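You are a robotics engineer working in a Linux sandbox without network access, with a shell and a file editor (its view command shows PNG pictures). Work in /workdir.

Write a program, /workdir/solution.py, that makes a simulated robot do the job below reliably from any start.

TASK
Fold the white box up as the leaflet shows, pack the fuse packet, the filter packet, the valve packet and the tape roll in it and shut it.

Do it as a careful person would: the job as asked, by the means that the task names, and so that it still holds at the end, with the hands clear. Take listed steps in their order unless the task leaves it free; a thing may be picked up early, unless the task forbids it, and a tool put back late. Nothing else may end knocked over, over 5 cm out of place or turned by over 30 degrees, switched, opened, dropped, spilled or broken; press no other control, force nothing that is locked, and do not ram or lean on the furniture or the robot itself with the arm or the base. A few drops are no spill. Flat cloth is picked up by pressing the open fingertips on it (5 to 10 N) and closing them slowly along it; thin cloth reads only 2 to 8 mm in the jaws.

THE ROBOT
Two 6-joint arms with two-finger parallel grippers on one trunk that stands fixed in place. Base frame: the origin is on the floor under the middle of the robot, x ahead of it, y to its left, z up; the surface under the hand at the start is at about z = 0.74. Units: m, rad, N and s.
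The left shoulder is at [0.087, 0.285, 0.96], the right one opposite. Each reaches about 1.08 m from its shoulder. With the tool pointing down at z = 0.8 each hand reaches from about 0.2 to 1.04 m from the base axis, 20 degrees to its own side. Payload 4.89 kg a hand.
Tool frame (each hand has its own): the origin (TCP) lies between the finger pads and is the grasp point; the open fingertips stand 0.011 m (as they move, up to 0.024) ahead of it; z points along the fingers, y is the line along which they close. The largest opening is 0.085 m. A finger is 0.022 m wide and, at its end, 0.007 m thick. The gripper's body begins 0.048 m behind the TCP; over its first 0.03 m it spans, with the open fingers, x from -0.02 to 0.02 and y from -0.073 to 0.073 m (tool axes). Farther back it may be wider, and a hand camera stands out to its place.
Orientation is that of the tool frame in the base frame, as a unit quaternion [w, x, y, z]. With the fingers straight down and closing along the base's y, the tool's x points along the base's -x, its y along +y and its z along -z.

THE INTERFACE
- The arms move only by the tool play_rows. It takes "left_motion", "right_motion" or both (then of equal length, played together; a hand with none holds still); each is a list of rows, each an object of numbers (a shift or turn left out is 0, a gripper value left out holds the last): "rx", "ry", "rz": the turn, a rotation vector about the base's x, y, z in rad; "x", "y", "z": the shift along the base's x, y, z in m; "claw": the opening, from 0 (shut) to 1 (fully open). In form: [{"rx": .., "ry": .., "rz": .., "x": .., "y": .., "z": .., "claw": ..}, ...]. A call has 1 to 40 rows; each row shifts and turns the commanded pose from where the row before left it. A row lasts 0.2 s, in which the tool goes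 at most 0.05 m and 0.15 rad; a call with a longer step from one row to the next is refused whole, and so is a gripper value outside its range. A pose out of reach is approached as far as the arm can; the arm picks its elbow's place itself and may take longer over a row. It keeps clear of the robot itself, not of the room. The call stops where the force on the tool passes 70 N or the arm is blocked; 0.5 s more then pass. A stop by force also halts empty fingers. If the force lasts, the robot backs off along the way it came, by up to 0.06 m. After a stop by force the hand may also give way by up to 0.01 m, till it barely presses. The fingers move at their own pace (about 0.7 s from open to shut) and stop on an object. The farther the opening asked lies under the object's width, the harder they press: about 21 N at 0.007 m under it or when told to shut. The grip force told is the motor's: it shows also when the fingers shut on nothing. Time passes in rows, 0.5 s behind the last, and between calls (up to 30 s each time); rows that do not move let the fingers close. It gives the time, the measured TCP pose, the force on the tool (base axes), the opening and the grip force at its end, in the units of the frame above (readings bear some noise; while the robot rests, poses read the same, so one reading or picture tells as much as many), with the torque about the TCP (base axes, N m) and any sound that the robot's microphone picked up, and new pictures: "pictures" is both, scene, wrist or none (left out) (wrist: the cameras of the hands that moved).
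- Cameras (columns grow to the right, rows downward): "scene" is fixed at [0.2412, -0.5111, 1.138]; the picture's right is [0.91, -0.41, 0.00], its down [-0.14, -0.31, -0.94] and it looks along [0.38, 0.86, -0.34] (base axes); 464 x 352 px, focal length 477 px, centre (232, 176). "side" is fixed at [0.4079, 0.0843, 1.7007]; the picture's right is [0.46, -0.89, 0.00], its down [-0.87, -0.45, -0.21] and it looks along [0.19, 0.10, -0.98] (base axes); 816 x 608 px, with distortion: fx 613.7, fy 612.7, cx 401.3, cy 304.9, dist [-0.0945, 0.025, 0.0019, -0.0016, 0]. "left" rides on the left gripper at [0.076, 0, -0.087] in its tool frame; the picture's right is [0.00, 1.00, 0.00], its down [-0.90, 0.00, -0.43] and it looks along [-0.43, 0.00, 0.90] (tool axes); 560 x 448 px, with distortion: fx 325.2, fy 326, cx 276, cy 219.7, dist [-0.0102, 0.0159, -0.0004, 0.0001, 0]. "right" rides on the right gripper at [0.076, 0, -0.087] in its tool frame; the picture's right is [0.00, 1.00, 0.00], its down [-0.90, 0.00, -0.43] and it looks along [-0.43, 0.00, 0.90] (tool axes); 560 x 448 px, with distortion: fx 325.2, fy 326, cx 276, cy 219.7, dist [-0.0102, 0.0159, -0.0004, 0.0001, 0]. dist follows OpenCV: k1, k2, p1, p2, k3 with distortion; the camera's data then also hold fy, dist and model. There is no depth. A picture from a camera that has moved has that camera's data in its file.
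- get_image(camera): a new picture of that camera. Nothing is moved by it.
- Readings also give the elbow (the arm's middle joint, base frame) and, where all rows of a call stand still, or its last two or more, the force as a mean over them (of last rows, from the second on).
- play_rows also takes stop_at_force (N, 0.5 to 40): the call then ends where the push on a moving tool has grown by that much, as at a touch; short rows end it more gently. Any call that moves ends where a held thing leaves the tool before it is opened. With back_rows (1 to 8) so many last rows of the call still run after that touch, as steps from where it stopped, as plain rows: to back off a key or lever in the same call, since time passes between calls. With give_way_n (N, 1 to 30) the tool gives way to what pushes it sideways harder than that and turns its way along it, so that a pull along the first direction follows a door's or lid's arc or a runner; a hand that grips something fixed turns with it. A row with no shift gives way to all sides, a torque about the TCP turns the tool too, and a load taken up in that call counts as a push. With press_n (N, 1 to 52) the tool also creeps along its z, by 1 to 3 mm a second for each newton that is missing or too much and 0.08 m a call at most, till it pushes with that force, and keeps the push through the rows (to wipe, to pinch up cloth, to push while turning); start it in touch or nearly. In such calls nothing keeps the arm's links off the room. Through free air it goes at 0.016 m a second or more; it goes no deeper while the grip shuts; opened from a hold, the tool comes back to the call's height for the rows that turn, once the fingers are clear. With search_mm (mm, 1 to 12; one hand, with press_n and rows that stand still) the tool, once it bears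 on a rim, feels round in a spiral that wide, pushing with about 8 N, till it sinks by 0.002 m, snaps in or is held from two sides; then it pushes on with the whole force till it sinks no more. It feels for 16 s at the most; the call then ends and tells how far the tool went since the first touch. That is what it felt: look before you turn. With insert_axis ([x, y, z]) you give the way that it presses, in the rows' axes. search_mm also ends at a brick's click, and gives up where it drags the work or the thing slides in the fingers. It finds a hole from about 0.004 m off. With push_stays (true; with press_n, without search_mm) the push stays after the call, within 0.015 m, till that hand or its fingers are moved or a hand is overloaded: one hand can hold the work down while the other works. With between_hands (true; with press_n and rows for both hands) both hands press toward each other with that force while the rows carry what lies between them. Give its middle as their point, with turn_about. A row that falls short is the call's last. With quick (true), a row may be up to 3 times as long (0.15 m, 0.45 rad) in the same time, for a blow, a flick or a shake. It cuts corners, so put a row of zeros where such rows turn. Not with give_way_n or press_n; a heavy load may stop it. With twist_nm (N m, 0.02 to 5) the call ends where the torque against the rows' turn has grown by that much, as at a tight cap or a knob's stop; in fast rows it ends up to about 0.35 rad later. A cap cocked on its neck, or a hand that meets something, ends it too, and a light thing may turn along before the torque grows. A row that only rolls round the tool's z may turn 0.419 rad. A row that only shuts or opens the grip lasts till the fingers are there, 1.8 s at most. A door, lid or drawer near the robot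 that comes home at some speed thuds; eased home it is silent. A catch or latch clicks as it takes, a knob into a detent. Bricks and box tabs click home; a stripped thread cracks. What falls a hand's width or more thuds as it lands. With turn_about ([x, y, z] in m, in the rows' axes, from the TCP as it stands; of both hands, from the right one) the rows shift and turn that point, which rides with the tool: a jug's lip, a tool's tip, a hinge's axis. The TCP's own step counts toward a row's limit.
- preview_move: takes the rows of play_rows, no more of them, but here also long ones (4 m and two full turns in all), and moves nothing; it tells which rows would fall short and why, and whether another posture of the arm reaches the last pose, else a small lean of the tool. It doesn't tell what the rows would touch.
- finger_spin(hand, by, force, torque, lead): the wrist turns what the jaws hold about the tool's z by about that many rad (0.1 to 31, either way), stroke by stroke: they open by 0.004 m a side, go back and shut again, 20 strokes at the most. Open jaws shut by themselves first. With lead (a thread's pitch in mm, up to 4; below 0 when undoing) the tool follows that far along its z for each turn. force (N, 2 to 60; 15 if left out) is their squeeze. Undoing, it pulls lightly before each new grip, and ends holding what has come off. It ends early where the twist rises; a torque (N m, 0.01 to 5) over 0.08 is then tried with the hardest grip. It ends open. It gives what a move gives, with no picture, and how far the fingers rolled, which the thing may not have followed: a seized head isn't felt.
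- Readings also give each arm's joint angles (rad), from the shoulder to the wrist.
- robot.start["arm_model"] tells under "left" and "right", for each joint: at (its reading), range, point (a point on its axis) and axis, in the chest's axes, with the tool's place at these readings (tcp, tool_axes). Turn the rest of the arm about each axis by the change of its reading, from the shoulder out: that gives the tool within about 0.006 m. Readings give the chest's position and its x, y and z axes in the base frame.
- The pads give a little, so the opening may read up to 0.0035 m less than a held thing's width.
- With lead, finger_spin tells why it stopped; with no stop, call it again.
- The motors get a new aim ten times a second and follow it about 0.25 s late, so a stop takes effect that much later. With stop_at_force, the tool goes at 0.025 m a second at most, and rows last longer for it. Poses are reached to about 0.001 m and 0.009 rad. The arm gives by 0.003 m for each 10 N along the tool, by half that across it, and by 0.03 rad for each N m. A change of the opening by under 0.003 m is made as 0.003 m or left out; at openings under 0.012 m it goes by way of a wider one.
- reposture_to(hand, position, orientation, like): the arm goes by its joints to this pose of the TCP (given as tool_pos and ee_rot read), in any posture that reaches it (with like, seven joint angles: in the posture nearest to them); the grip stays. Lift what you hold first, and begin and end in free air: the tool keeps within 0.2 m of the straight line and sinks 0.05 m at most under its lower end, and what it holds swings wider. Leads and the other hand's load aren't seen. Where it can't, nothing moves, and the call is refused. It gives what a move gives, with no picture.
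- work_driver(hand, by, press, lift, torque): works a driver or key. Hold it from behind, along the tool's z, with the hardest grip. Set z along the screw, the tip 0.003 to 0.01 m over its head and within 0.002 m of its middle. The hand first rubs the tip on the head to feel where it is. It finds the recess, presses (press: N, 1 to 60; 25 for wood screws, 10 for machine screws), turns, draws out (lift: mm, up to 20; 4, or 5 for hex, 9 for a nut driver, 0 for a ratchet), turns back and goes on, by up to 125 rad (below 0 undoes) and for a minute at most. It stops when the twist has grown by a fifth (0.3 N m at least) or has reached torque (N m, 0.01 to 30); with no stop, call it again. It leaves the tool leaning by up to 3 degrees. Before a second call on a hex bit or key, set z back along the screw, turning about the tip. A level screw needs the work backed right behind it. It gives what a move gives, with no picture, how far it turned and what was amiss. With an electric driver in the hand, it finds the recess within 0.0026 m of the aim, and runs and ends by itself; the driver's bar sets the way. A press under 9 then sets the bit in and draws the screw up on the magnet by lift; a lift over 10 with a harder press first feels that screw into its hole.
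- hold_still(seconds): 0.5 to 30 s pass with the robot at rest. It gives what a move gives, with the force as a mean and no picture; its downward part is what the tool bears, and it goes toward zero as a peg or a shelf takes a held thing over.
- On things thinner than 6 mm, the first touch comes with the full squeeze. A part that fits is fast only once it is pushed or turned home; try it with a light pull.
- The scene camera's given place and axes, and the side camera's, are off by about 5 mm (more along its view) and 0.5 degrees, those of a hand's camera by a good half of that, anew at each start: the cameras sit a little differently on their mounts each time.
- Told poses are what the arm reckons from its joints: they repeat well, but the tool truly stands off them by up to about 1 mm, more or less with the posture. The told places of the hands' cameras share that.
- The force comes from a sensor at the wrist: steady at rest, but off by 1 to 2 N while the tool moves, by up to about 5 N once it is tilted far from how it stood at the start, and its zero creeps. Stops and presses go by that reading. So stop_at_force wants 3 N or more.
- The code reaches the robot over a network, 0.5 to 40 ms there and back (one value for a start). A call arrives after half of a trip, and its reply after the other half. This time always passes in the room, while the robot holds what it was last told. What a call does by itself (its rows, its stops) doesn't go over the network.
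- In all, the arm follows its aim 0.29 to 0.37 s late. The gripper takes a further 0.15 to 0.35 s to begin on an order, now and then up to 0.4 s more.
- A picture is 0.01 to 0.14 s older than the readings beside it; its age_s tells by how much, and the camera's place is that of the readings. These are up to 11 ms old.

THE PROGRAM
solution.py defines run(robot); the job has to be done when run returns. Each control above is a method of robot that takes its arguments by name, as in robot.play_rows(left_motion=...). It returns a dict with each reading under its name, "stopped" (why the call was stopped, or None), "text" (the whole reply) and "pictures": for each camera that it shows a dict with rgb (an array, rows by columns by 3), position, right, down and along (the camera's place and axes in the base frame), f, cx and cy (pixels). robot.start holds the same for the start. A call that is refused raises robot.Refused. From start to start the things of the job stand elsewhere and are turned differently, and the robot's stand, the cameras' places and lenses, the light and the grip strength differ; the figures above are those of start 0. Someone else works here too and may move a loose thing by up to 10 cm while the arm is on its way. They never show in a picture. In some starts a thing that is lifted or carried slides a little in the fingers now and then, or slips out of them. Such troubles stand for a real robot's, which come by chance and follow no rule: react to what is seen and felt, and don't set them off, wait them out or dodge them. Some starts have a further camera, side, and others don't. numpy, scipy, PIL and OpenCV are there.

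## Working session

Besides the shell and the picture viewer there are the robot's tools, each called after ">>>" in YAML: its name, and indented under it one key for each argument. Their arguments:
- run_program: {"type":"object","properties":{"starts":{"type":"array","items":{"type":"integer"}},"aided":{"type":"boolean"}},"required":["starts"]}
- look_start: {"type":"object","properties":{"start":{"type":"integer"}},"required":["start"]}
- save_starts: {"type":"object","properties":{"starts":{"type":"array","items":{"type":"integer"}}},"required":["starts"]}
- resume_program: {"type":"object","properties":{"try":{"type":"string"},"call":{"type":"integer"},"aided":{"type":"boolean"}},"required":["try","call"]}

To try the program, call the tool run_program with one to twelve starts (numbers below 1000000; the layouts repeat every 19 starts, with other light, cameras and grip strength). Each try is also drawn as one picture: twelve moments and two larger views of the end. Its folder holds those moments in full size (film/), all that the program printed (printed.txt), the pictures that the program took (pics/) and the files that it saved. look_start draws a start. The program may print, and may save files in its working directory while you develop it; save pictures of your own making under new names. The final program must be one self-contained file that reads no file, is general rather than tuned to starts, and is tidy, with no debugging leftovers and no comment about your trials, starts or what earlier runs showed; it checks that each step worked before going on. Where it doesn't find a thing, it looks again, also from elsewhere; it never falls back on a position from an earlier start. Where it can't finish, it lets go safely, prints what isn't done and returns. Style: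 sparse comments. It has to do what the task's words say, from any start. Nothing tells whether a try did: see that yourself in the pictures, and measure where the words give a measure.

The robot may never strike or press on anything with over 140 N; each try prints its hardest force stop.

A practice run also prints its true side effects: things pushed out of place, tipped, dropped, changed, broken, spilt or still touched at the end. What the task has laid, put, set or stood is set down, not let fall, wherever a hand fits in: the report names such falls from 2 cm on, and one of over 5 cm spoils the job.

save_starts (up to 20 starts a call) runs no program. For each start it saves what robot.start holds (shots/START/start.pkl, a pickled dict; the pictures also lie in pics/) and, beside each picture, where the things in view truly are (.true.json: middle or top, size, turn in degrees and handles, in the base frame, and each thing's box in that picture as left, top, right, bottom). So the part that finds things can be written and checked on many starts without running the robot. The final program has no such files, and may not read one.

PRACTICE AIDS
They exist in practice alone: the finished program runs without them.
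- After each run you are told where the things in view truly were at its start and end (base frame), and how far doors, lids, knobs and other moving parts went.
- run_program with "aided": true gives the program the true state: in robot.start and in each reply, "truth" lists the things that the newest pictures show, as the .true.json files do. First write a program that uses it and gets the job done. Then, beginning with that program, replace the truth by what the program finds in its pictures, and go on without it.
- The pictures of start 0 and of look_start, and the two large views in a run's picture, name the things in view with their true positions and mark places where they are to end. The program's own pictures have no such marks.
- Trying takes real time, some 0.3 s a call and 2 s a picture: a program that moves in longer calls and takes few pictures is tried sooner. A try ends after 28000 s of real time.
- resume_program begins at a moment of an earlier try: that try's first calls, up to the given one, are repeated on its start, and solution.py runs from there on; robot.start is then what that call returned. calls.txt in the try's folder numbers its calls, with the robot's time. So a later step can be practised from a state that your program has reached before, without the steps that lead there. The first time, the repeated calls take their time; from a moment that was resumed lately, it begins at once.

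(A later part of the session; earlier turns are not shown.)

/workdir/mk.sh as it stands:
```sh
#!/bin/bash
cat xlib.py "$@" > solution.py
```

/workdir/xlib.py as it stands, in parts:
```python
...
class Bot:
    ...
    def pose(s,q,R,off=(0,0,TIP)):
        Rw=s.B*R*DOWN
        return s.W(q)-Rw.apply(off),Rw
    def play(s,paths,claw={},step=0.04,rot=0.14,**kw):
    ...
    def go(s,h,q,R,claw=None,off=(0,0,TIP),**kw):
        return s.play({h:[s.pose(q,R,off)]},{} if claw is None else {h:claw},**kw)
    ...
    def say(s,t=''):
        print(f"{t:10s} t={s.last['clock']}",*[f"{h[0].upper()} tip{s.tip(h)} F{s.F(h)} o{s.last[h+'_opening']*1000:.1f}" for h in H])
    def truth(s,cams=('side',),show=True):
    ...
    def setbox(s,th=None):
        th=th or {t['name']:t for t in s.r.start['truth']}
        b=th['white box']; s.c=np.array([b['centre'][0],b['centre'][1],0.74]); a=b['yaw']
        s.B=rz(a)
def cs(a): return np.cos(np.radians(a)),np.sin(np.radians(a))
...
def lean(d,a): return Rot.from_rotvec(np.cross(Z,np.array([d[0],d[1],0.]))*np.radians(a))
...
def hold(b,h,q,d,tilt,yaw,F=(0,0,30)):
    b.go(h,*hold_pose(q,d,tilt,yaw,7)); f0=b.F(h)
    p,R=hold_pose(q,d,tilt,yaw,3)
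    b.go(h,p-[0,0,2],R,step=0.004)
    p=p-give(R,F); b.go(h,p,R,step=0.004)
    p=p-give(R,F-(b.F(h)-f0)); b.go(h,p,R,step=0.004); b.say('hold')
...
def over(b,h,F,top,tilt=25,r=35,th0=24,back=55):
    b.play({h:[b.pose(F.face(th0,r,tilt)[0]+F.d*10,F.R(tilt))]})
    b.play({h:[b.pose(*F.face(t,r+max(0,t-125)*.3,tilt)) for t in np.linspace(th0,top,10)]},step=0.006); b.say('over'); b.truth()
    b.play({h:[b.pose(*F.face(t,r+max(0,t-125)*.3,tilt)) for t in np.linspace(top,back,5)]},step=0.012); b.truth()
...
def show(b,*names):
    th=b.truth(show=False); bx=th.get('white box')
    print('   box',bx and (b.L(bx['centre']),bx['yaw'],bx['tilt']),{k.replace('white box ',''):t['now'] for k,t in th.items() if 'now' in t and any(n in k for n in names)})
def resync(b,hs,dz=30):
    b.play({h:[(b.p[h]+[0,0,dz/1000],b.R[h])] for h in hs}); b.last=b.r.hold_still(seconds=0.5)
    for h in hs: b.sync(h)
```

View /workdir/v/m.jpg

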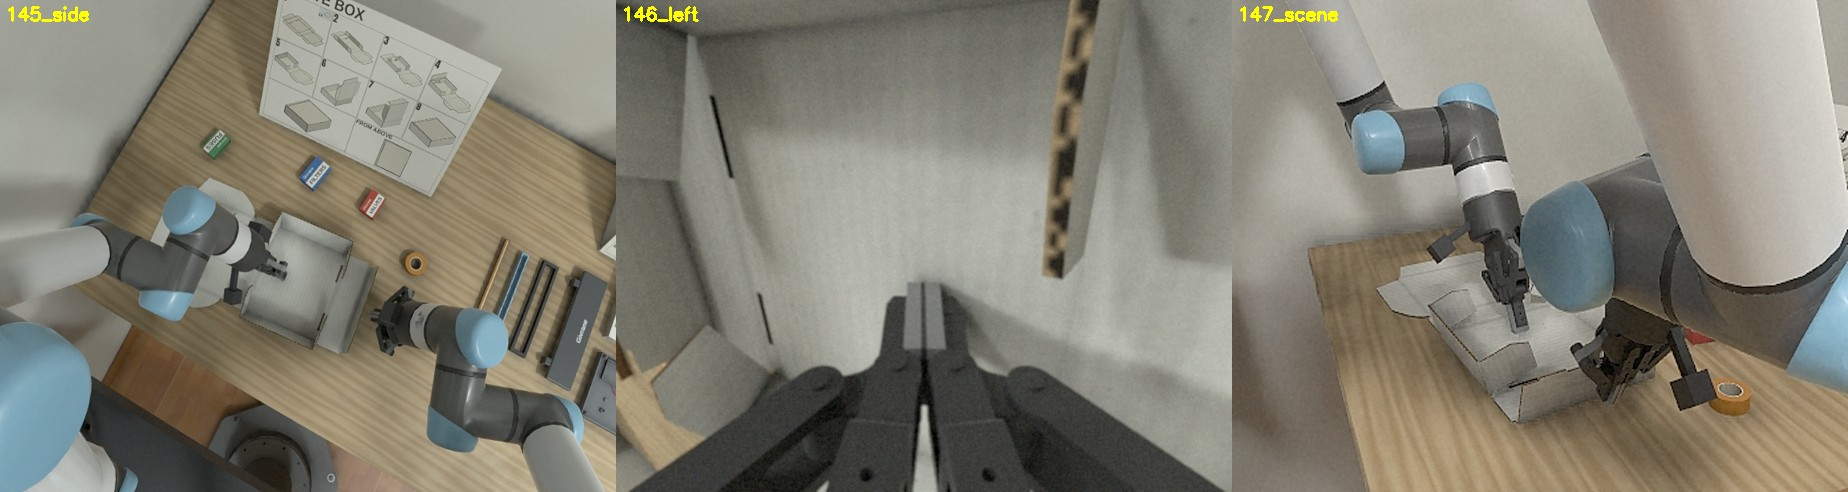

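```bash
cd /workdir
cat >> xlib.py <<'E'
def tipz(w): return (24-(57-np.sqrt(57**2-(w/2-5)**2))*0.93)/1000
def jaw(b,v,z,al,w,u=0):
    # pose with the outer (-v) finger's inner tip edge at (v,z), tool leaning out by al
    return b.pose((u,v,z),lean((0,-1),al),off=(0,-w/2000,tipz(w)))
def jawpath(b,h,pts,**kw):
    rows=[]
    for v,z,al,w,n in pts:
        p,R=jaw(b,v,z,al,w); d=(p-b.p[h])/n; r=(R*b.R[h].inv()).as_rotvec()/n
        w0=getattr(b,'w',w)
        for i in range(n): rows.append(dict(zip(['x','y','z','rx','ry','rz','claw'],[float(x) for x in [*d,*r,(w0+(w-w0)*(i+1)/n)/85]])))
        b.p[h]=p;b.R[h]=R;b.w=w
    b.last=b.r.play_rows(**{h+'_motion':rows},**kw)
    extra=[l for l in b.last['text'].split('\n') if not l.startswith(('left_','right_','clock','chest','left joints','right joints'))]
    if extra: print('   >>',' | '.join(extra)[:400])
E
cat > e1.py <<'E'
def run(robot):
    b=Bot(robot); b.setbox(b.truth(show=False))
    h='right'
    resync(b,H,40)
    hold(b,'left',(0,15),(0,1),35,0,F=(0,0,40))
    def pin(th,al,g=14):
        c,n=cs(th); h2=np.array([0,-81.5-55*c,1.5+55*n]); c,n=cs(al)
        return h2+g*np.array([0,-n,c]),lean((0,-1),al)
    p,R=pin(0,8,70); b.go(h,p,R,claw=0.45)
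    b.go(h,*pin(0,8),step=0.02); b.go(h,*pin(0,8),claw=0); b.say('pinch')
    for a in ([(10,2),(20,-3),(30,-8)],[(40,-12),(50,-16),(60,-20)]):
        b.play({h:[b.pose(*pin(*x)) for x in a]},step=0.004); b.say(); show(b,'wall')
    b.play({h:[b.pose(*pin(*x)) for x in [(45,-17),(25,-12)]]},step=0.006); b.go(h,*pin(25,-12),claw=1); b.say(); show(b,'wall')
    b.go(h,*pin(25,-12,40))
    b.play({h:[jaw(b,-150,40,20,85),jaw(b,-135,20,45,85),jaw(b,-122,8,45,85)]},step=0.02); b.say(); show(b,'wall')
    def on(th,r=34):
        c,n=cs(th); return -81.5-r*c-1.5*n,1.5+r*n-1.5*c
    b.play({h:[jaw(b,*x,45,85) for x in [(-115,10),(-111,17),on(45),on(60)]]},step=0.004); b.say(); show(b,'wall','ear','side')
    b.play({h:[jaw(b,*x,45,85) for x in [on(75),on(90,32),on(93,32)]]},step=0.004); b.say(); show(b,'wall','ear','side')
    b.w=85
    for pt in [(-81.5,32,45,50,8),(-81.5,30,35,38,5),(-81.5,26,20,29,5),(-82,22,8,20,5),(-82.5,20,0,13,5),(-82.5,20,0,0,5)]:
        jawpath(b,h,[pt]); b.say(str(pt[3])); show(b,'wall','side')
    robot.get_image(camera='right')
    jawpath(b,h,[(-90,20,0,25,5)]); show(b,'wall','side')
E
./mk.sh e1.py
```

```text
(no output)
```

>>> resume_program:
  try: "015_start0"
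  call: 122
  aided: true

```text
start 0: the program ran to its end; ended at 227 s after 39 calls; force stops 0; side effects: spares box is still touched; spares box front is still touched; spares box roll is still touched; spares box inner is still touched; picture: runs/016_start0/film.png
truly, at the start (base frame, m): white box middle [0.522, 0.152, 0.741], turned 6.0 degrees; fuse packet middle [0.692, 0.445, 0.748], turned 167.0 degrees; white box inside top [0.522, 0.154, 0.743], turned 6.0 degrees; filter packet middle [0.735, 0.221, 0.749], turned -12.0 degrees; valve packet middle [0.734, 0.082, 0.749], turned -7.0 degrees; tape roll middle [0.668, -0.051, 0.748], turned -104.0 degrees; white box inner wall middle [0.538, -0.007, 0.741], turned to 0.0 degrees (shut 90.0, open 0.0); white box wall top middle [0.535, 0.02, 0.741], turned to -0.0 degrees (shut 90.0, open 0.0); white box lid middle [0.502, 0.357, 0.741], turned to 0.0 degrees (shut 90.0, open 0.0); white box front wall middle [0.532, 0.047, 0.741], turned to -0.0 degrees (shut 90.0, open 0.0); white box lid flap middle [0.493, 0.453, 0.741], turned to 0.0 degrees (shut 90.0, open 0.0); white box right lid wing middle [0.607, 0.371, 0.741], turned to 0.0 degrees (shut 90.0, open 0.0); white box back wall middle [0.512, 0.257, 0.741], turned to -0.0 degrees (shut 90.0, open 0.0); white box left lid wing middle [0.397, 0.35, 0.741], turned to 0.0 degrees (shut 90.0, open 0.0); white box right front ear middle [0.647, 0.056, 0.741], turned to -0.0 degrees (shut 90.0, open 0.0); white box left front ear middle [0.417, 0.034, 0.741], turned to -0.0 degrees (shut 90.0, open 0.0)
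truly, at the end (base frame, m): white box middle [0.522, 0.152, 0.741], turned 6.0 degrees; fuse packet middle [0.692, 0.445, 0.748], turned 167.0 degrees; white box inside top [0.521, 0.154, 0.743], turned 6.0 degrees; filter packet middle [0.735, 0.221, 0.749], turned -12.0 degrees; valve packet middle [0.734, 0.082, 0.749], turned -7.0 degrees; tape roll middle [0.668, -0.051, 0.748], turned -104.0 degrees; white box wall top middle [0.529, 0.073, 0.793], turned to 5.4 degrees (shut 90.0, open 0.0); white box inner wall middle [0.527, 0.097, 0.793], turned to 90.6 degrees (shut 90.0, open 0.0); white box front wall middle [0.529, 0.072, 0.766], turned to 92.7 degrees (shut 90.0, open 0.0); white box back wall middle [0.511, 0.257, 0.741], turned to 0.0 degrees (shut 90.0, open 0.0); white box left front ear middle [0.461, 0.075, 0.77], turned to 105.7 degrees (shut 90.0, open 0.0); white box right front ear middle [0.597, 0.096, 0.768], turned to 121.7 degrees (shut 90.0, open 0.0); white box left back ear middle [0.446, 0.224, 0.769], turned to 87.4 degrees (shut 90.0, open 0.0); white box right back ear middle [0.581, 0.238, 0.769], turned to 86.6 degrees (shut 90.0, open 0.0); white box left side middle [0.427, 0.143, 0.765], turned to 80.9 degrees (shut 90.0, open 0.0); white box right side middle [0.616, 0.161, 0.765], turned to 82.6 degrees (shut 90.0, open 0.0)
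truly, parts that move: white box inner wall turns from 90 (shut) to 0 (open) degrees: 0 at the start, 0 to 154.8 on the way, 90.6 at the end; white box wall top turns from 90 (shut) to 0 (open) degrees: -0 at the start, -0 to 13.6 on the way, 5.4 at the end; white box lid turns from 90 (shut) to 0 (open) degrees: 0 at the start, 0 to 0 on the way, 0 at the end; white box front wall turns from 90 (shut) to 0 (open) degrees: -0 at the start, -0.1 to 93.7 on the way, 92.7 at the end; white box lid flap turns from 90 (shut) to 0 (open) degrees: 0 at the start, 0 to 0 on the way, 0 at the end; white box right lid wing turns from 90 (shut) to 0 (open) degrees: 0 at the start, 0 to 0 on the way, 0 at the end; white box back wall turns from 90 (shut) to 0 (open) degrees: -0 at the start, -0 to 0.2 on the way, 0 at the end; white box left lid wing turns from 90 (shut) to 0 (open) degrees: 0 at the start, 0 to 0 on the way, 0 at the end
0.3] o85.1
   box (array([0., 0., 1.]), 5.0, 0) {'inner wall': 76.2, 'wall top': 0.4, 'front wall': 57.0, 'left front ear': 87.2, 'back wall': 0.2, 'right front ear': 84.9, 'left back ear': 87.4, 'right back ear': 86.6, 'left side': 71.8, 'right side': 65.3}
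           t=211.9 L tip[ 0.6 16.2  3.7] F[-2.9 -0.  37.7] o0.0 R tip[  1.1 -44.1  56. ] F[-0.1 -4.   5.2] o85.1
   box (array([0., 0., 1.]), 5.0, 0) {'inner wall': 71.8, 'wall top': 0.2, 'front wall': 86.5, 'back wall': 0.2, 'left front ear': 93.5, 'right front ear': 101.0, 'left back ear': 87.4, 'right back ear': 86.6, 'left side': 71.8, 'right side': 65.5}
50         t=214.2 L tip[ 0.6 16.3  3.7] F[-3.  -0.  37.7] o0.0 R tip[  1.2 -61.8  49. ] F[1.2 0.5 5.7] o50.4
   box (array([0., 0., 1.]), 5.0, 0) {'wall top': 0.1, 'inner wall': 70.3, 'front wall': 90.0, 'back wall': 0.2, 'left side': 73.2, 'right side': 67.4}
   >> stopped in row 5 (right hand): the held thing left the tool; the commanded pose is now the measured one
38         t=216.6 L tip[ 1.2 16.   4.9] F[-3.8  2.5  4.6] o0.0 R tip[  2.3 -63.1  49.8] F[-0.8 -0.3  5.5] o38.9
   box (array([ 1. , -0.1,  1. ]), 5.0, 0) {'wall top': 0.7, 'inner wall': 75.7, 'front wall': 92.9, 'back wall': 0.0, 'left side': 75.0, 'right side': 70.5}
29         t=218.9 L tip[ 1.3 16.1  4.9] F[-1.3  1.6  3.3] o0.0 R tip[  2.5 -63.2  52. ] F[-4.8  1.5 27.7] o33.1
   box (array([1.1, 0.9, 1. ]), 5.0, 0) {'wall top': 3.6, 'inner wall': 76.7, 'front wall': 93.7, 'back wall': 0.0, 'left side': 75.9, 'right side': 72.5}
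20         t=221.3 L tip[ 1.4 16.   5. ] F[-0.3  0.9  2.8] o0.0 R tip[  2.3 -63.3  52.3] F[-7.7  6.5 41.7] o30.8
   box (array([1.1, 0.9, 1. ]), 5.0, 0) {'inner wall': 83.7, 'wall top': 3.1, 'front wall': 93.6, 'back wall': 0.0, 'left side': 77.6, 'right side': 76.2}
13         t=223.0 L tip[ 1.3 15.9  5.1] F[-0.5 -0.1  2.6] o0.0 R tip[  2.5 -63.8  52.9] F[-6.2 12.8 47.7] o30.1
   box (array([ 1. , -0.1,  1. ]), 5.0, 0) {'inner wall': 86.1, 'wall top': 4.4, 'front wall': 93.3, 'back wall': 0.0, 'left side': 78.8, 'right side': 78.5}
0          t=224.6 L tip[ 1.1 15.5  5.1] F[-1.1 -1.   2.8] o0.0 R tip[  3.  -66.9  52.5] F[-4.9 21.3 45.3] o30.4
   box (array([ 0.9, -1.1,  1. ]), 6.0, 0) {'inner wall': 90.2, 'wall top': 2.8, 'front wall': 91.5, 'back wall': 0.0, 'left side': 79.2, 'right side': 79.1}
   box (array([ 1.9, -1.2,  1. ]), 6.0, 0) {'wall top': 5.4, 'inner wall': 90.6, 'front wall': 92.7, 'back wall': 0.0, 'left side': 80.9, 'right side': 82.6}
```

```bash
cd /workdir; head -14 runs/016*/printed.txt
```

```text
hold       t=187.9 L tip[ 0.3 16.1  3.7] F[-3.7 -0.5 37.9] o0.0 R tip[   0.7 -168.1   61.1] F[0.6 0.6 1.7] o0.0
pinch      t=193.6 L tip[ 0.4 16.1  3.7] F[-3.5 -0.4 37.7] o0.0 R tip[  -0.1 -138.4   16.7] F[0.4 2.8 1.1] o3.2
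           t=196.0 L tip[ 0.4 16.   3.7] F[-3.8 -0.7 38. ] o0.0 R tip[  -0.3 -127.8   42.1] F[ 2.6  2.4 -5.6] o2.9
   box (array([0., 0., 1.]), 5.0, 0) {'inner wall': 69.2, 'wall top': 0.4, 'front wall': 27.6, 'back wall': 0.2}
           t=198.5 L tip[ 0.5 16.1  3.7] F[-3.4 -1.  38. ] o0.0 R tip[  -0.4 -105.8   61.9] F[-2.4 -1.8 -5.5] o3.2
   box (array([0., 0., 1.]), 5.0, 0) {'inner wall': 52.0, 'wall top': 0.4, 'front wall': 57.2, 'back wall': 0.2}
           t=202.8 L tip[ 0.5 16.1  3.7] F[-3.1 -0.4 37.8] o0.0 R tip[  -0.4 -128.2   39.1] F[-0.3  0.3 -0.1] o85.1
   box (array([0., 0., 1.]), 5.0, 0) {'inner wall': 76.2, 'wall top': 0.4, 'front wall': 24.6, 'back wall': 0.2}
           t=207.0 L tip[ 0.5 16.1  3.7] F[-3.3 -0.4 37.9] o0.0 R tip[  0.9 -83.7  29.5] F[0.4 1.1 3.1] o85.1
   box (array([0., 0., 1.]), 5.0, 0) {'inner wall': 76.2, 'front wall': 24.6, 'wall top': 0.4, 'back wall': 0.2}
           t=209.8 L tip[ 0.6 16.2  3.7] F[-3.1 -0.2 37.7] o0.0 R tip[  0.8 -61.4  50.8] F[-1.4 -1.9 -0.3] o85.1
   box (array([0., 0., 1.]), 5.0, 0) {'inner wall': 76.2, 'wall top': 0.4, 'front wall': 57.0, 'left front ear': 87.2, 'back wall': 0.2, 'right front ear': 84.9, 'left back ear': 87.4, 'right back ear': 86.6, 'left side': 71.8, 'right side': 65.3}
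           t=211.9 L tip[ 0.6 16.2  3.7] F[-2.9 -0.  37.7] o0.0 R tip[  1.1 -44.1  56. ] F[-0.1 -4.   5.2] o85.1
   box (array([0., 0., 1.]), 5.0, 0) {'inner wall': 71.8, 'wall top': 0.2, 'front wall': 86.5, 'back wall': 0.2, 'left front ear': 93.5, 'right front ear': 101.0, 'left back ear': 87.4, 'right back ear': 86.6, 'left side': 71.8, 'right side': 65.5}
```

```bash
cd /workdir; echo ------; cat xlib.py; echo ------; cat e1.py; ls runs
```

```text
------
import numpy as np, cv2, json, time
from scipy.spatial.transform import Rotation as Rot
np.set_printoptions(precision=1,suppress=True,linewidth=200)
H=('left','right')
def qR(q): return Rot.from_quat([q[1],q[2],q[3],q[0]])
DOWN=Rot.from_matrix(np.diag([-1.,1,-1]))
def rx(a): return Rot.from_euler('x',a,degrees=True)
def ry(a): return Rot.from_euler('y',a,degrees=True)
def rz(a): return Rot.from_euler('z',a,degrees=True)
TIP=0.024
class Bot:
    def __init__(s,robot):
        s.r=robot; s.last=robot.start
        if 'left_tool_pos' not in s.last: s.last=robot.hold_still(seconds=0.5)
        s.p={};s.R={}
        for h in H: s.sync(h)
        s.c=np.array([0,0,0.74]); s.B=rz(0)
    def sync(s,h):
        s.p[h]=np.array(s.last[h+'_tool_pos']); s.R[h]=qR(s.last[h+'_ee_rot'])
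    def W(s,q): return s.c+s.B.apply(np.array(q,float)/1000)
    def L(s,p): return s.B.inv().apply(np.array(p)-s.c)*1000
    def pose(s,q,R,off=(0,0,TIP)):
        Rw=s.B*R*DOWN
        return s.W(q)-Rw.apply(off),Rw
    def play(s,paths,claw={},step=0.04,rot=0.14,**kw):
        n=max(len(v) for v in paths.values())
        rows={h:[] for h in paths}
        for i in range(n):
            seg={}
            for h,v in paths.items():
                p,R=v[min(i,len(v)-1)]
                seg[h]=(p-s.p[h],(R*s.R[h].inv()).as_rotvec()); s.p[h]=np.array(p); s.R[h]=R
            k=int(max(max(1,np.ceil(np.linalg.norm(d)/step),np.ceil(np.linalg.norm(r)/rot)) for d,r in seg.values()))
            for h,(d,r) in seg.items():
                row=dict(zip(['x','y','z','rx','ry','rz'],[float(v) for v in list(d/k)+list(r/k)]))
                if h in claw: row['claw']=claw[h]
                rows[h]+=[row]*k
        n=len(next(iter(rows.values())))
        for i in range(0,n,40):
            s.last=s.r.play_rows(**{h+'_motion':v[i:i+40] for h,v in rows.items()},**kw)
            extra=[l for l in s.last['text'].split('\n') if not l.startswith(('left_','right_','clock','chest','left joints','right joints'))]
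            if extra: print('   >>',' | '.join(extra)[:400])
            if s.last['stopped']:
                for h in paths: s.sync(h)
                break
        return s.last
    def go(s,h,q,R,claw=None,off=(0,0,TIP),**kw):
        return s.play({h:[s.pose(q,R,off)]},{} if claw is None else {h:claw},**kw)
    def tip(s,h,off=(0,0,TIP)):
        return s.L(np.array(s.last[h+'_tool_pos'])+qR(s.last[h+'_ee_rot']).apply(off))
    def F(s,h): return s.B.inv().apply(s.last[h+'_contact_force'])
    def say(s,t=''):
        print(f"{t:10s} t={s.last['clock']}",*[f"{h[0].upper()} tip{s.tip(h)} F{s.F(h)} o{s.last[h+'_opening']*1000:.1f}" for h in H])
    def truth(s,cams=('side',),show=True):
        th={}
        for c in cams:
            for t in s.r.get_image(camera=c)['truth']: th[t['name']]=t
        s.th=th
        if show:
            b=th.get('white box')
            print('   box',b and (s.L(b['centre']),b['yaw'],b['tilt']),{k.replace('white box ',''):t['now'] for k,t in th.items() if 'now' in t and abs(t['now'])>0.4})
        return th
    def setbox(s,th=None):
        th=th or {t['name']:t for t in s.r.start['truth']}
        b=th['white box']; s.c=np.array([b['centre'][0],b['centre'][1],0.74]); a=b['yaw']
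        s.B=rz(a)
def cs(a): return np.cos(np.radians(a)),np.sin(np.radians(a))
Z=np.array([0,0,1.])
class Fold:
    """hinge point h, outward direction d (flat), length L; finger side face pushes"""
    def __init__(s,h,d,L,yaw):
        s.h=np.array([h[0],h[1],1.5]); s.d=np.array([d[0],d[1],0.]); s.L=L; s.R0=rz(yaw)
    def pt(s,th,r,t=-1.5):
        c,n=cs(th); return s.h+s.d*(r*c-t*n)+Z*(r*n+t*c)
    def R(s,tilt): return Rot.from_rotvec(np.cross(Z,s.d)*np.radians(tilt))*s.R0
    def tipfrom(s,corner,tilt,w=11):
        c,n=cs(tilt); return corner+w*(s.d*c-Z*n)
    def edge(s,th,push,dz=0):
        return s.tipfrom(s.pt(th,s.L)-s.d*push+Z*dz,0),s.R(0)
    def face(s,th,r,tilt,w=11):
        c,n=cs(tilt)
        if th<90-tilt: corner=s.pt(th,s.L)-(s.L-r)*(s.d*n+Z*c)
        else: corner=s.pt(th,r,-1.5-max(0,2*w*cs(th-(180-tilt))[1]))
        return s.tipfrom(corner,tilt,w),s.R(tilt)
def both(b,folds,f,args,**kw):
    return b.play({h:[b.pose(*getattr(F,f)(*a)) for a in args] for h,F in folds.items()},**kw)
def lean(d,a): return Rot.from_rotvec(np.cross(Z,np.array([d[0],d[1],0.]))*np.radians(a))
def clear(b,hs=H,z=130):
    b.play({h:[(b.p[h]+[0,0,max(0,0.74+z/1000+TIP-b.p[h][2])],b.R[h])] for h in hs})
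def hold_pose(q,d,tilt,yaw,z):
    R=lean(d,tilt)*rz(yaw)
    low=min((R*DOWN).apply([[x,y,0] for x in(-11,11) for y in(-7.5,7.5)])[:,2])
    return np.array([q[0],q[1],z-low]),R

def give(R,F):
    z=(R*DOWN).apply(Z); F=np.array(F,float); a=z*(z@F); return 0.3*a+0.55*(F-a)
def hold(b,h,q,d,tilt,yaw,F=(0,0,30)):
    b.go(h,*hold_pose(q,d,tilt,yaw,7)); f0=b.F(h)
    p,R=hold_pose(q,d,tilt,yaw,3)
    b.go(h,p-[0,0,2],R,step=0.004)
    p=p-give(R,F); b.go(h,p,R,step=0.004)
    p=p-give(R,F-(b.F(h)-f0)); b.go(h,p,R,step=0.004); b.say('hold')
def arc(F,th,N,c):
    # N: radial force wanted, c: mm per N sideways
    co,si=cs(th)
    return F.tipfrom(F.pt(th,F.L)-F.d*N*co*c-Z*N*si*0.3,0),F.R(0)
def lift(b,fs,N=28,top=65,c=0.5):
    def mv(f,args,**kw): b.play({h:[b.pose(*f(F,*a)) for a in args] for h,F in fs.items()},**kw)
    mv(Fold.edge,[(0,-8,8)]); mv(Fold.edge,[(0,-8,-0.7)],step=0.003)
    mv(Fold.edge,[(0,N*c,-0.7)],step=0.004); b.say('in')
    mv(arc,[(t,N*k,c) for t,k in [(6,1),(12,1),(20,1),(30,.9),(40,.8),(50,.7),(top,.6)]],step=0.004); b.say('top'); b.truth()
    mv(arc,[(t,N*k,c) for t,k in [(50,.5),(35,.4),(24,.3)]],step=0.006); mv(Fold.edge,[(24,-10)]); b.truth()
def over(b,h,F,top,tilt=25,r=35,th0=24,back=55):
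    b.play({h:[b.pose(F.face(th0,r,tilt)[0]+F.d*10,F.R(tilt))]})
    b.play({h:[b.pose(*F.face(t,r+max(0,t-125)*.3,tilt)) for t in np.linspace(th0,top,10)]},step=0.006); b.say('over'); b.truth()
    b.play({h:[b.pose(*F.face(t,r+max(0,t-125)*.3,tilt)) for t in np.linspace(top,back,5)]},step=0.012); b.truth()
SEC=np.array([[x,y,0] for x in(-11,11) for y in(-7.5,7.5)]+[[x,y,0] for x in(-8,8) for y in(-12.5,12.5)])
def earpose(su,sv,side,phi,r=36,s=20,up=0):
    c,n=cs(side); a=np.array([su*c,0,n]); ns=np.array([-su*n,0,c]); e=np.array([0,sv,0.])
    c,n=cs(phi); d=c*e+n*ns; out=n*e-c*ns
    R=lean((su,0),90-side)
    sup=max((R*DOWN).apply(SEC)@-out)
    return np.array([su*91.5,sv*78.3,1.5])+a*(s+up)+d*r+out*(1.5+sup),R
def ear(b,h,su,sv,side,top=172):
    b.go(h,*earpose(su,sv,side,-20,up=55))
    b.go(h,*earpose(su,sv,side,-20))
    b.play({h:[b.pose(*earpose(su,sv,side,p)) for p in np.linspace(-10,top,14)]},step=0.012); b.say('ear'); b.truth()
    b.play({h:[b.pose(*earpose(su,sv,side,p)) for p in np.linspace(top,60,6)]+[b.pose(*earpose(su,sv,side,60,up=55))]},step=0.02); b.truth()
def rehold(b,h,dz=0):
    pass
def show(b,*names):
    th=b.truth(show=False); bx=th.get('white box')
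    print('   box',bx and (b.L(bx['centre']),bx['yaw'],bx['tilt']),{k.replace('white box ',''):t['now'] for k,t in th.items() if 'now' in t and any(n in k for n in names)})
def resync(b,hs,dz=30):
    b.play({h:[(b.p[h]+[0,0,dz/1000],b.R[h])] for h in hs}); b.last=b.r.hold_still(seconds=0.5)
    for h in hs: b.sync(h)
def tipz(w): return (24-(57-np.sqrt(57**2-(w/2-5)**2))*0.93)/1000
def jaw(b,v,z,al,w,u=0):
    # pose with the outer (-v) finger's inner tip edge at (v,z), tool leaning out by al
    return b.pose((u,v,z),lean((0,-1),al),off=(0,-w/2000,tipz(w)))
def jawpath(b,h,pts,**kw):
    rows=[]
    for v,z,al,w,n in pts:
        p,R=jaw(b,v,z,al,w); d=(p-b.p[h])/n; r=(R*b.R[h].inv()).as_rotvec()/n
        w0=getattr(b,'w',w)
        for i in range(n): rows.append(dict(zip(['x','y','z','rx','ry','rz','claw'],[float(x) for x in [*d,*r,(w0+(w-w0)*(i+1)/n)/85]])))
        b.p[h]=p;b.R[h]=R;b.w=w
    b.last=b.r.play_rows(**{h+'_motion':rows},**kw)
    extra=[l for l in b.last['text'].split('\n') if not l.startswith(('left_','right_','clock','chest','left joints','right joints'))]
    if extra: print('   >>',' | '.join(extra)[:400])
------
def run(robot):
    b=Bot(robot); b.setbox(b.truth(show=False))
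    h='right'
    resync(b,H,40)
    hold(b,'left',(0,15),(0,1),35,0,F=(0,0,40))
    def pin(th,al,g=14):
        c,n=cs(th); h2=np.array([0,-81.5-55*c,1.5+55*n]); c,n=cs(al)
        return h2+g*np.array([0,-n,c]),lean((0,-1),al)
    p,R=pin(0,8,70); b.go(h,p,R,claw=0.45)
    b.go(h,*pin(0,8),step=0.02); b.go(h,*pin(0,8),claw=0); b.say('pinch')
    for a in ([(10,2),(20,-3),(30,-8)],[(40,-12),(50,-16),(60,-20)]):
        b.play({h:[b.pose(*pin(*x)) for x in a]},step=0.004); b.say(); show(b,'wall')
    b.play({h:[b.pose(*pin(*x)) for x in [(45,-17),(25,-12)]]},step=0.006); b.go(h,*pin(25,-12),claw=1); b.say(); show(b,'wall')
    b.go(h,*pin(25,-12,40))
    b.play({h:[jaw(b,-150,40,20,85),jaw(b,-135,20,45,85),jaw(b,-122,8,45,85)]},step=0.02); b.say(); show(b,'wall')
    def on(th,r=34):
        c,n=cs(th); return -81.5-r*c-1.5*n,1.5+r*n-1.5*c
    b.play({h:[jaw(b,*x,45,85) for x in [(-115,10),(-111,17),on(45),on(60)]]},step=0.004); b.say(); show(b,'wall','ear','side')
    b.play({h:[jaw(b,*x,45,85) for x in [on(75),on(90,32),on(93,32)]]},step=0.004); b.say(); show(b,'wall','ear','side')
    b.w=85
    for pt in [(-81.5,32,45,50,8),(-81.5,30,35,38,5),(-81.5,26,20,29,5),(-82,22,8,20,5),(-82.5,20,0,13,5),(-82.5,20,0,0,5)]:
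        jawpath(b,h,[pt]); b.say(str(pt[3])); show(b,'wall','side')
    robot.get_image(camera='right')
    jawpath(b,h,[(-90,20,0,25,5)]); show(b,'wall','side')
002_start0
003_start0
004_start0
005_start0
006_start0
007_start0
008_start0
009_start0
010_start0
011_start0
012_start0
013_start0
014_start0
015_start0
016_start0
```

```bash
cd /workdir; cat dev.py mont.py mk.sh; ls start0/pics; cat shots/0/pics/*side*.true.json | head -c 5000
```

```text
import numpy as np, cv2, json
def load(path):
    c=json.load(open(path.replace('.png','.json'))); c['rgb']=cv2.imread(path)[:,:,::-1].copy(); return c
def project(c,P):
    P=np.asarray(P,float); d=P-np.array(c['position'])
    z=d@np.array(c['along']); x=d@np.array(c['right'])/z; y=d@np.array(c['down'])/z
    k1,k2,p1,p2,k3=c.get('dist',[0]*5); r2=x*x+y*y; g=1+r2*(k1+r2*(k2+r2*k3))
    xd=x*g+2*p1*x*y+p2*(r2+2*x*x); yd=y*g+p1*(r2+2*y*y)+2*p2*x*y
    return np.stack([c['cx']+c['f']*xd,c['cy']+c.get('fy',c['f'])*yd],-1)
def ortho(c,ctr,yaw,u=(-160,160),v=(-210,350),s=3,z=0.743):
    U,V=np.meshgrid(np.arange(u[0],u[1],1/s),np.arange(v[0],v[1],1/s),indexing='ij')
    P=np.stack([ctr[0]+(U*np.cos(yaw)-V*np.sin(yaw))/1000,ctr[1]+(U*np.sin(yaw)+V*np.cos(yaw))/1000,U*0+z],-1)
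    m=project(c,P).astype(np.float32)
    return cv2.remap(c['rgb'],m[...,0],m[...,1],cv2.INTER_CUBIC)
import cv2,glob,sys,numpy as np
# mont.py rundir pattern cols scale [start end]
d,pat,cols,sc=sys.argv[1],sys.argv[2],int(sys.argv[3]),float(sys.argv[4])
d=glob.glob(f'runs/{int(d):03d}_*')[0]
f=sorted([x for x in glob.glob(d+'/pics/*.png') if any(p in x.split('/')[-1] for p in pat.split(',')) and '/000_' not in x],key=lambda x:int(x.split('/')[-1].split('_')[0]))
if len(sys.argv)>5: f=eval('f['+sys.argv[5]+']')
ims=[]
for x in f:
    im=cv2.imread(x); im=cv2.resize(im,(int(560*sc),int(448*sc)),interpolation=cv2.INTER_AREA if sc<1 else cv2.INTER_CUBIC)
    im=(255*(im/255.)**0.7).astype(np.uint8)
    cv2.putText(im,x.split('/')[-1][:-4],(5,20),0,0.6,(0,255,255),2); ims.append(im)
while len(ims)%cols: ims.append(ims[0]*0)
cv2.imwrite('v/m.jpg',np.vstack([np.hstack(ims[i:i+cols]) for i in range(0,len(ims),cols)]),[1,90])
print(len(f))
#!/bin/bash
cat xlib.py "$@" > solution.py
000_left.json
000_left.png
000_right.json
000_right.png
000_scene.json
000_scene.png
000_side.json
000_side.png
{"time_s": 0.0, "things": [{"name": "white box", "centre": [0.522, 0.152, 0.741], "size": [0.183, 0.163, 0.003], "yaw": 6.0, "tilt": 0, "foot_top_z": [0.74, 0.743], "box": [324, 278, 463, 423]}, {"name": "fuse packet", "centre": [0.692, 0.445, 0.748], "size": [0.055, 0.035, 0.017], "yaw": 167.0, "tilt": 0, "foot_top_z": [0.74, 0.757], "box": [268, 159, 306, 199]}, {"name": "white box inside", "top": [0.522, 0.154, 0.743], "size": [0.156, 0.126], "yaw": 6.0}, {"name": "filter packet", "centre": [0.735, 0.221, 0.749], "size": [0.06, 0.04, 0.018], "yaw": -12.0, "tilt": 0, "foot_top_z": [0.74, 0.758], "box": [397, 193, 439, 237]}, {"name": "valve packet", "centre": [0.734, 0.082, 0.749], "size":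 [0.05, 0.036, 0.018], "yaw": -7.0, "tilt": 0, "foot_top_z": [0.74, 0.758], "box": [475, 234, 512, 273]}, {"name": "tape roll", "centre": [0.668, -0.051, 0.748], "size": [0.044, 0.044, 0.017], "yaw": -104.0, "tilt": 0, "foot_top_z": [0.74, 0.757], "box": [535, 312, 565, 340]}, {"name": "white box inner wall", "centre": [0.538, -0.007, 0.741], "handles": [[0.539, -0.023, 0.741]], "moves": "turns", "axis": [-1.0, -0.1, 0.0], "pivot": [0.535, 0.016, 0.741], "now": 0.0, "shut_open": [90.0, 0.0], "box": [453, 329, 521, 445]}, {"name": "white box wall top", "centre": [0.535, 0.02, 0.741], "moves": "turns", "axis": [-1.0, -0.1, 0.0], "pivot": [0.535, 0.023, 0.741], "now": -0.0, "shut_open": [90.0, 0.0], "box": [451, 328, 494, 434]}, {"name": "white box lid", "centre": [0.502, 0.357, 0.741], "moves": "turns", "axis": [1.0, 0.1, 0.0], "pivot": [0.509, 0.281, 0.741], "now": 0.0, "shut_open": [90.0, 0.0], "box": [210, 239, 340, 369]}, {"name": "white box front wall", "centre": [0.532, 0.047, 0.741], "moves": "turns", "axis": [-1.0, -0.1, 0.0], "pivot": [0.53, 0.071, 0.741], "now": -0.0, "shut_open": [90.0, 0.0], "box": [420, 315, 492, 436]}, {"name": "white box lid flap", "centre": [0.493, 0.453, 0.741], "handles": [[0.491, 0.465, 0.741]], "moves": "turns", "axis": [1.0, 0.1, 0.0], "pivot": [0.495, 0.433, 0.741], "now": 0.0, "shut_open": [90.0, 0.0], "box": [193, 239, 249, 329]}, {"name": "white box right lid wing", "centre": [0.607, 0.371, 0.741], "handles": [[0.619, 0.383, 0.741]], "moves": "turns", "axis": [0.1, -1.0, 0.0], "pivot": [0.589, 0.366, 0.741], "now": 0.0, "shut_open": [90.0, 0.0], "box": [262, 220, 338, 268]}, {"name": "white box back wall", "centre": [0.512, 0.257, 0.741], "moves": "turns", "axis": [1.0, 0.1, 0.0], "pivot": [0.514, 0.233, 0.741], "now": -0.0, "shut_open":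 [90.0, 0.0], "box": [295, 267, 369, 383]}, {"name": "white box left lid wing", "centre": [0.397, 0.35, 0.741], "handles": [[0.382, 0.36, 0.741]], "moves": "turns", "axis": [-0.1, 1.0, 0.0], "pivot": [0.415, 0.349, 0.741], "now": 0.0, "shut_open": [90.0, 0.0], "box": [212, 334, 293, 381]}, {"name": "white box right front ear", "centre": [0.647, 0.056, 0.741], "handles": [[0.645, 0.033, 0.741]], "moves": "turns", "axis": [-1.0, -0.1, 0.0], "pivot": [0.645, 0.086, 0.741], "now": -0.0, "shut_open": [90.0, 0.0], "box": [462, 288, 504, 327]}, {"name": "white box left front ear", "centre": [0.417, 0.034, 0.741], "handles": [[0.429, 0.012, 0.741]], "moves": "turns", "axis": [-1.0, -0.1, 0.0], "pivot": [0.414, 0.063, 0.741], "now": -0.0, "shut_open": [90.0, 0.0], "box": [407, 424, 454, 460]}]}
```

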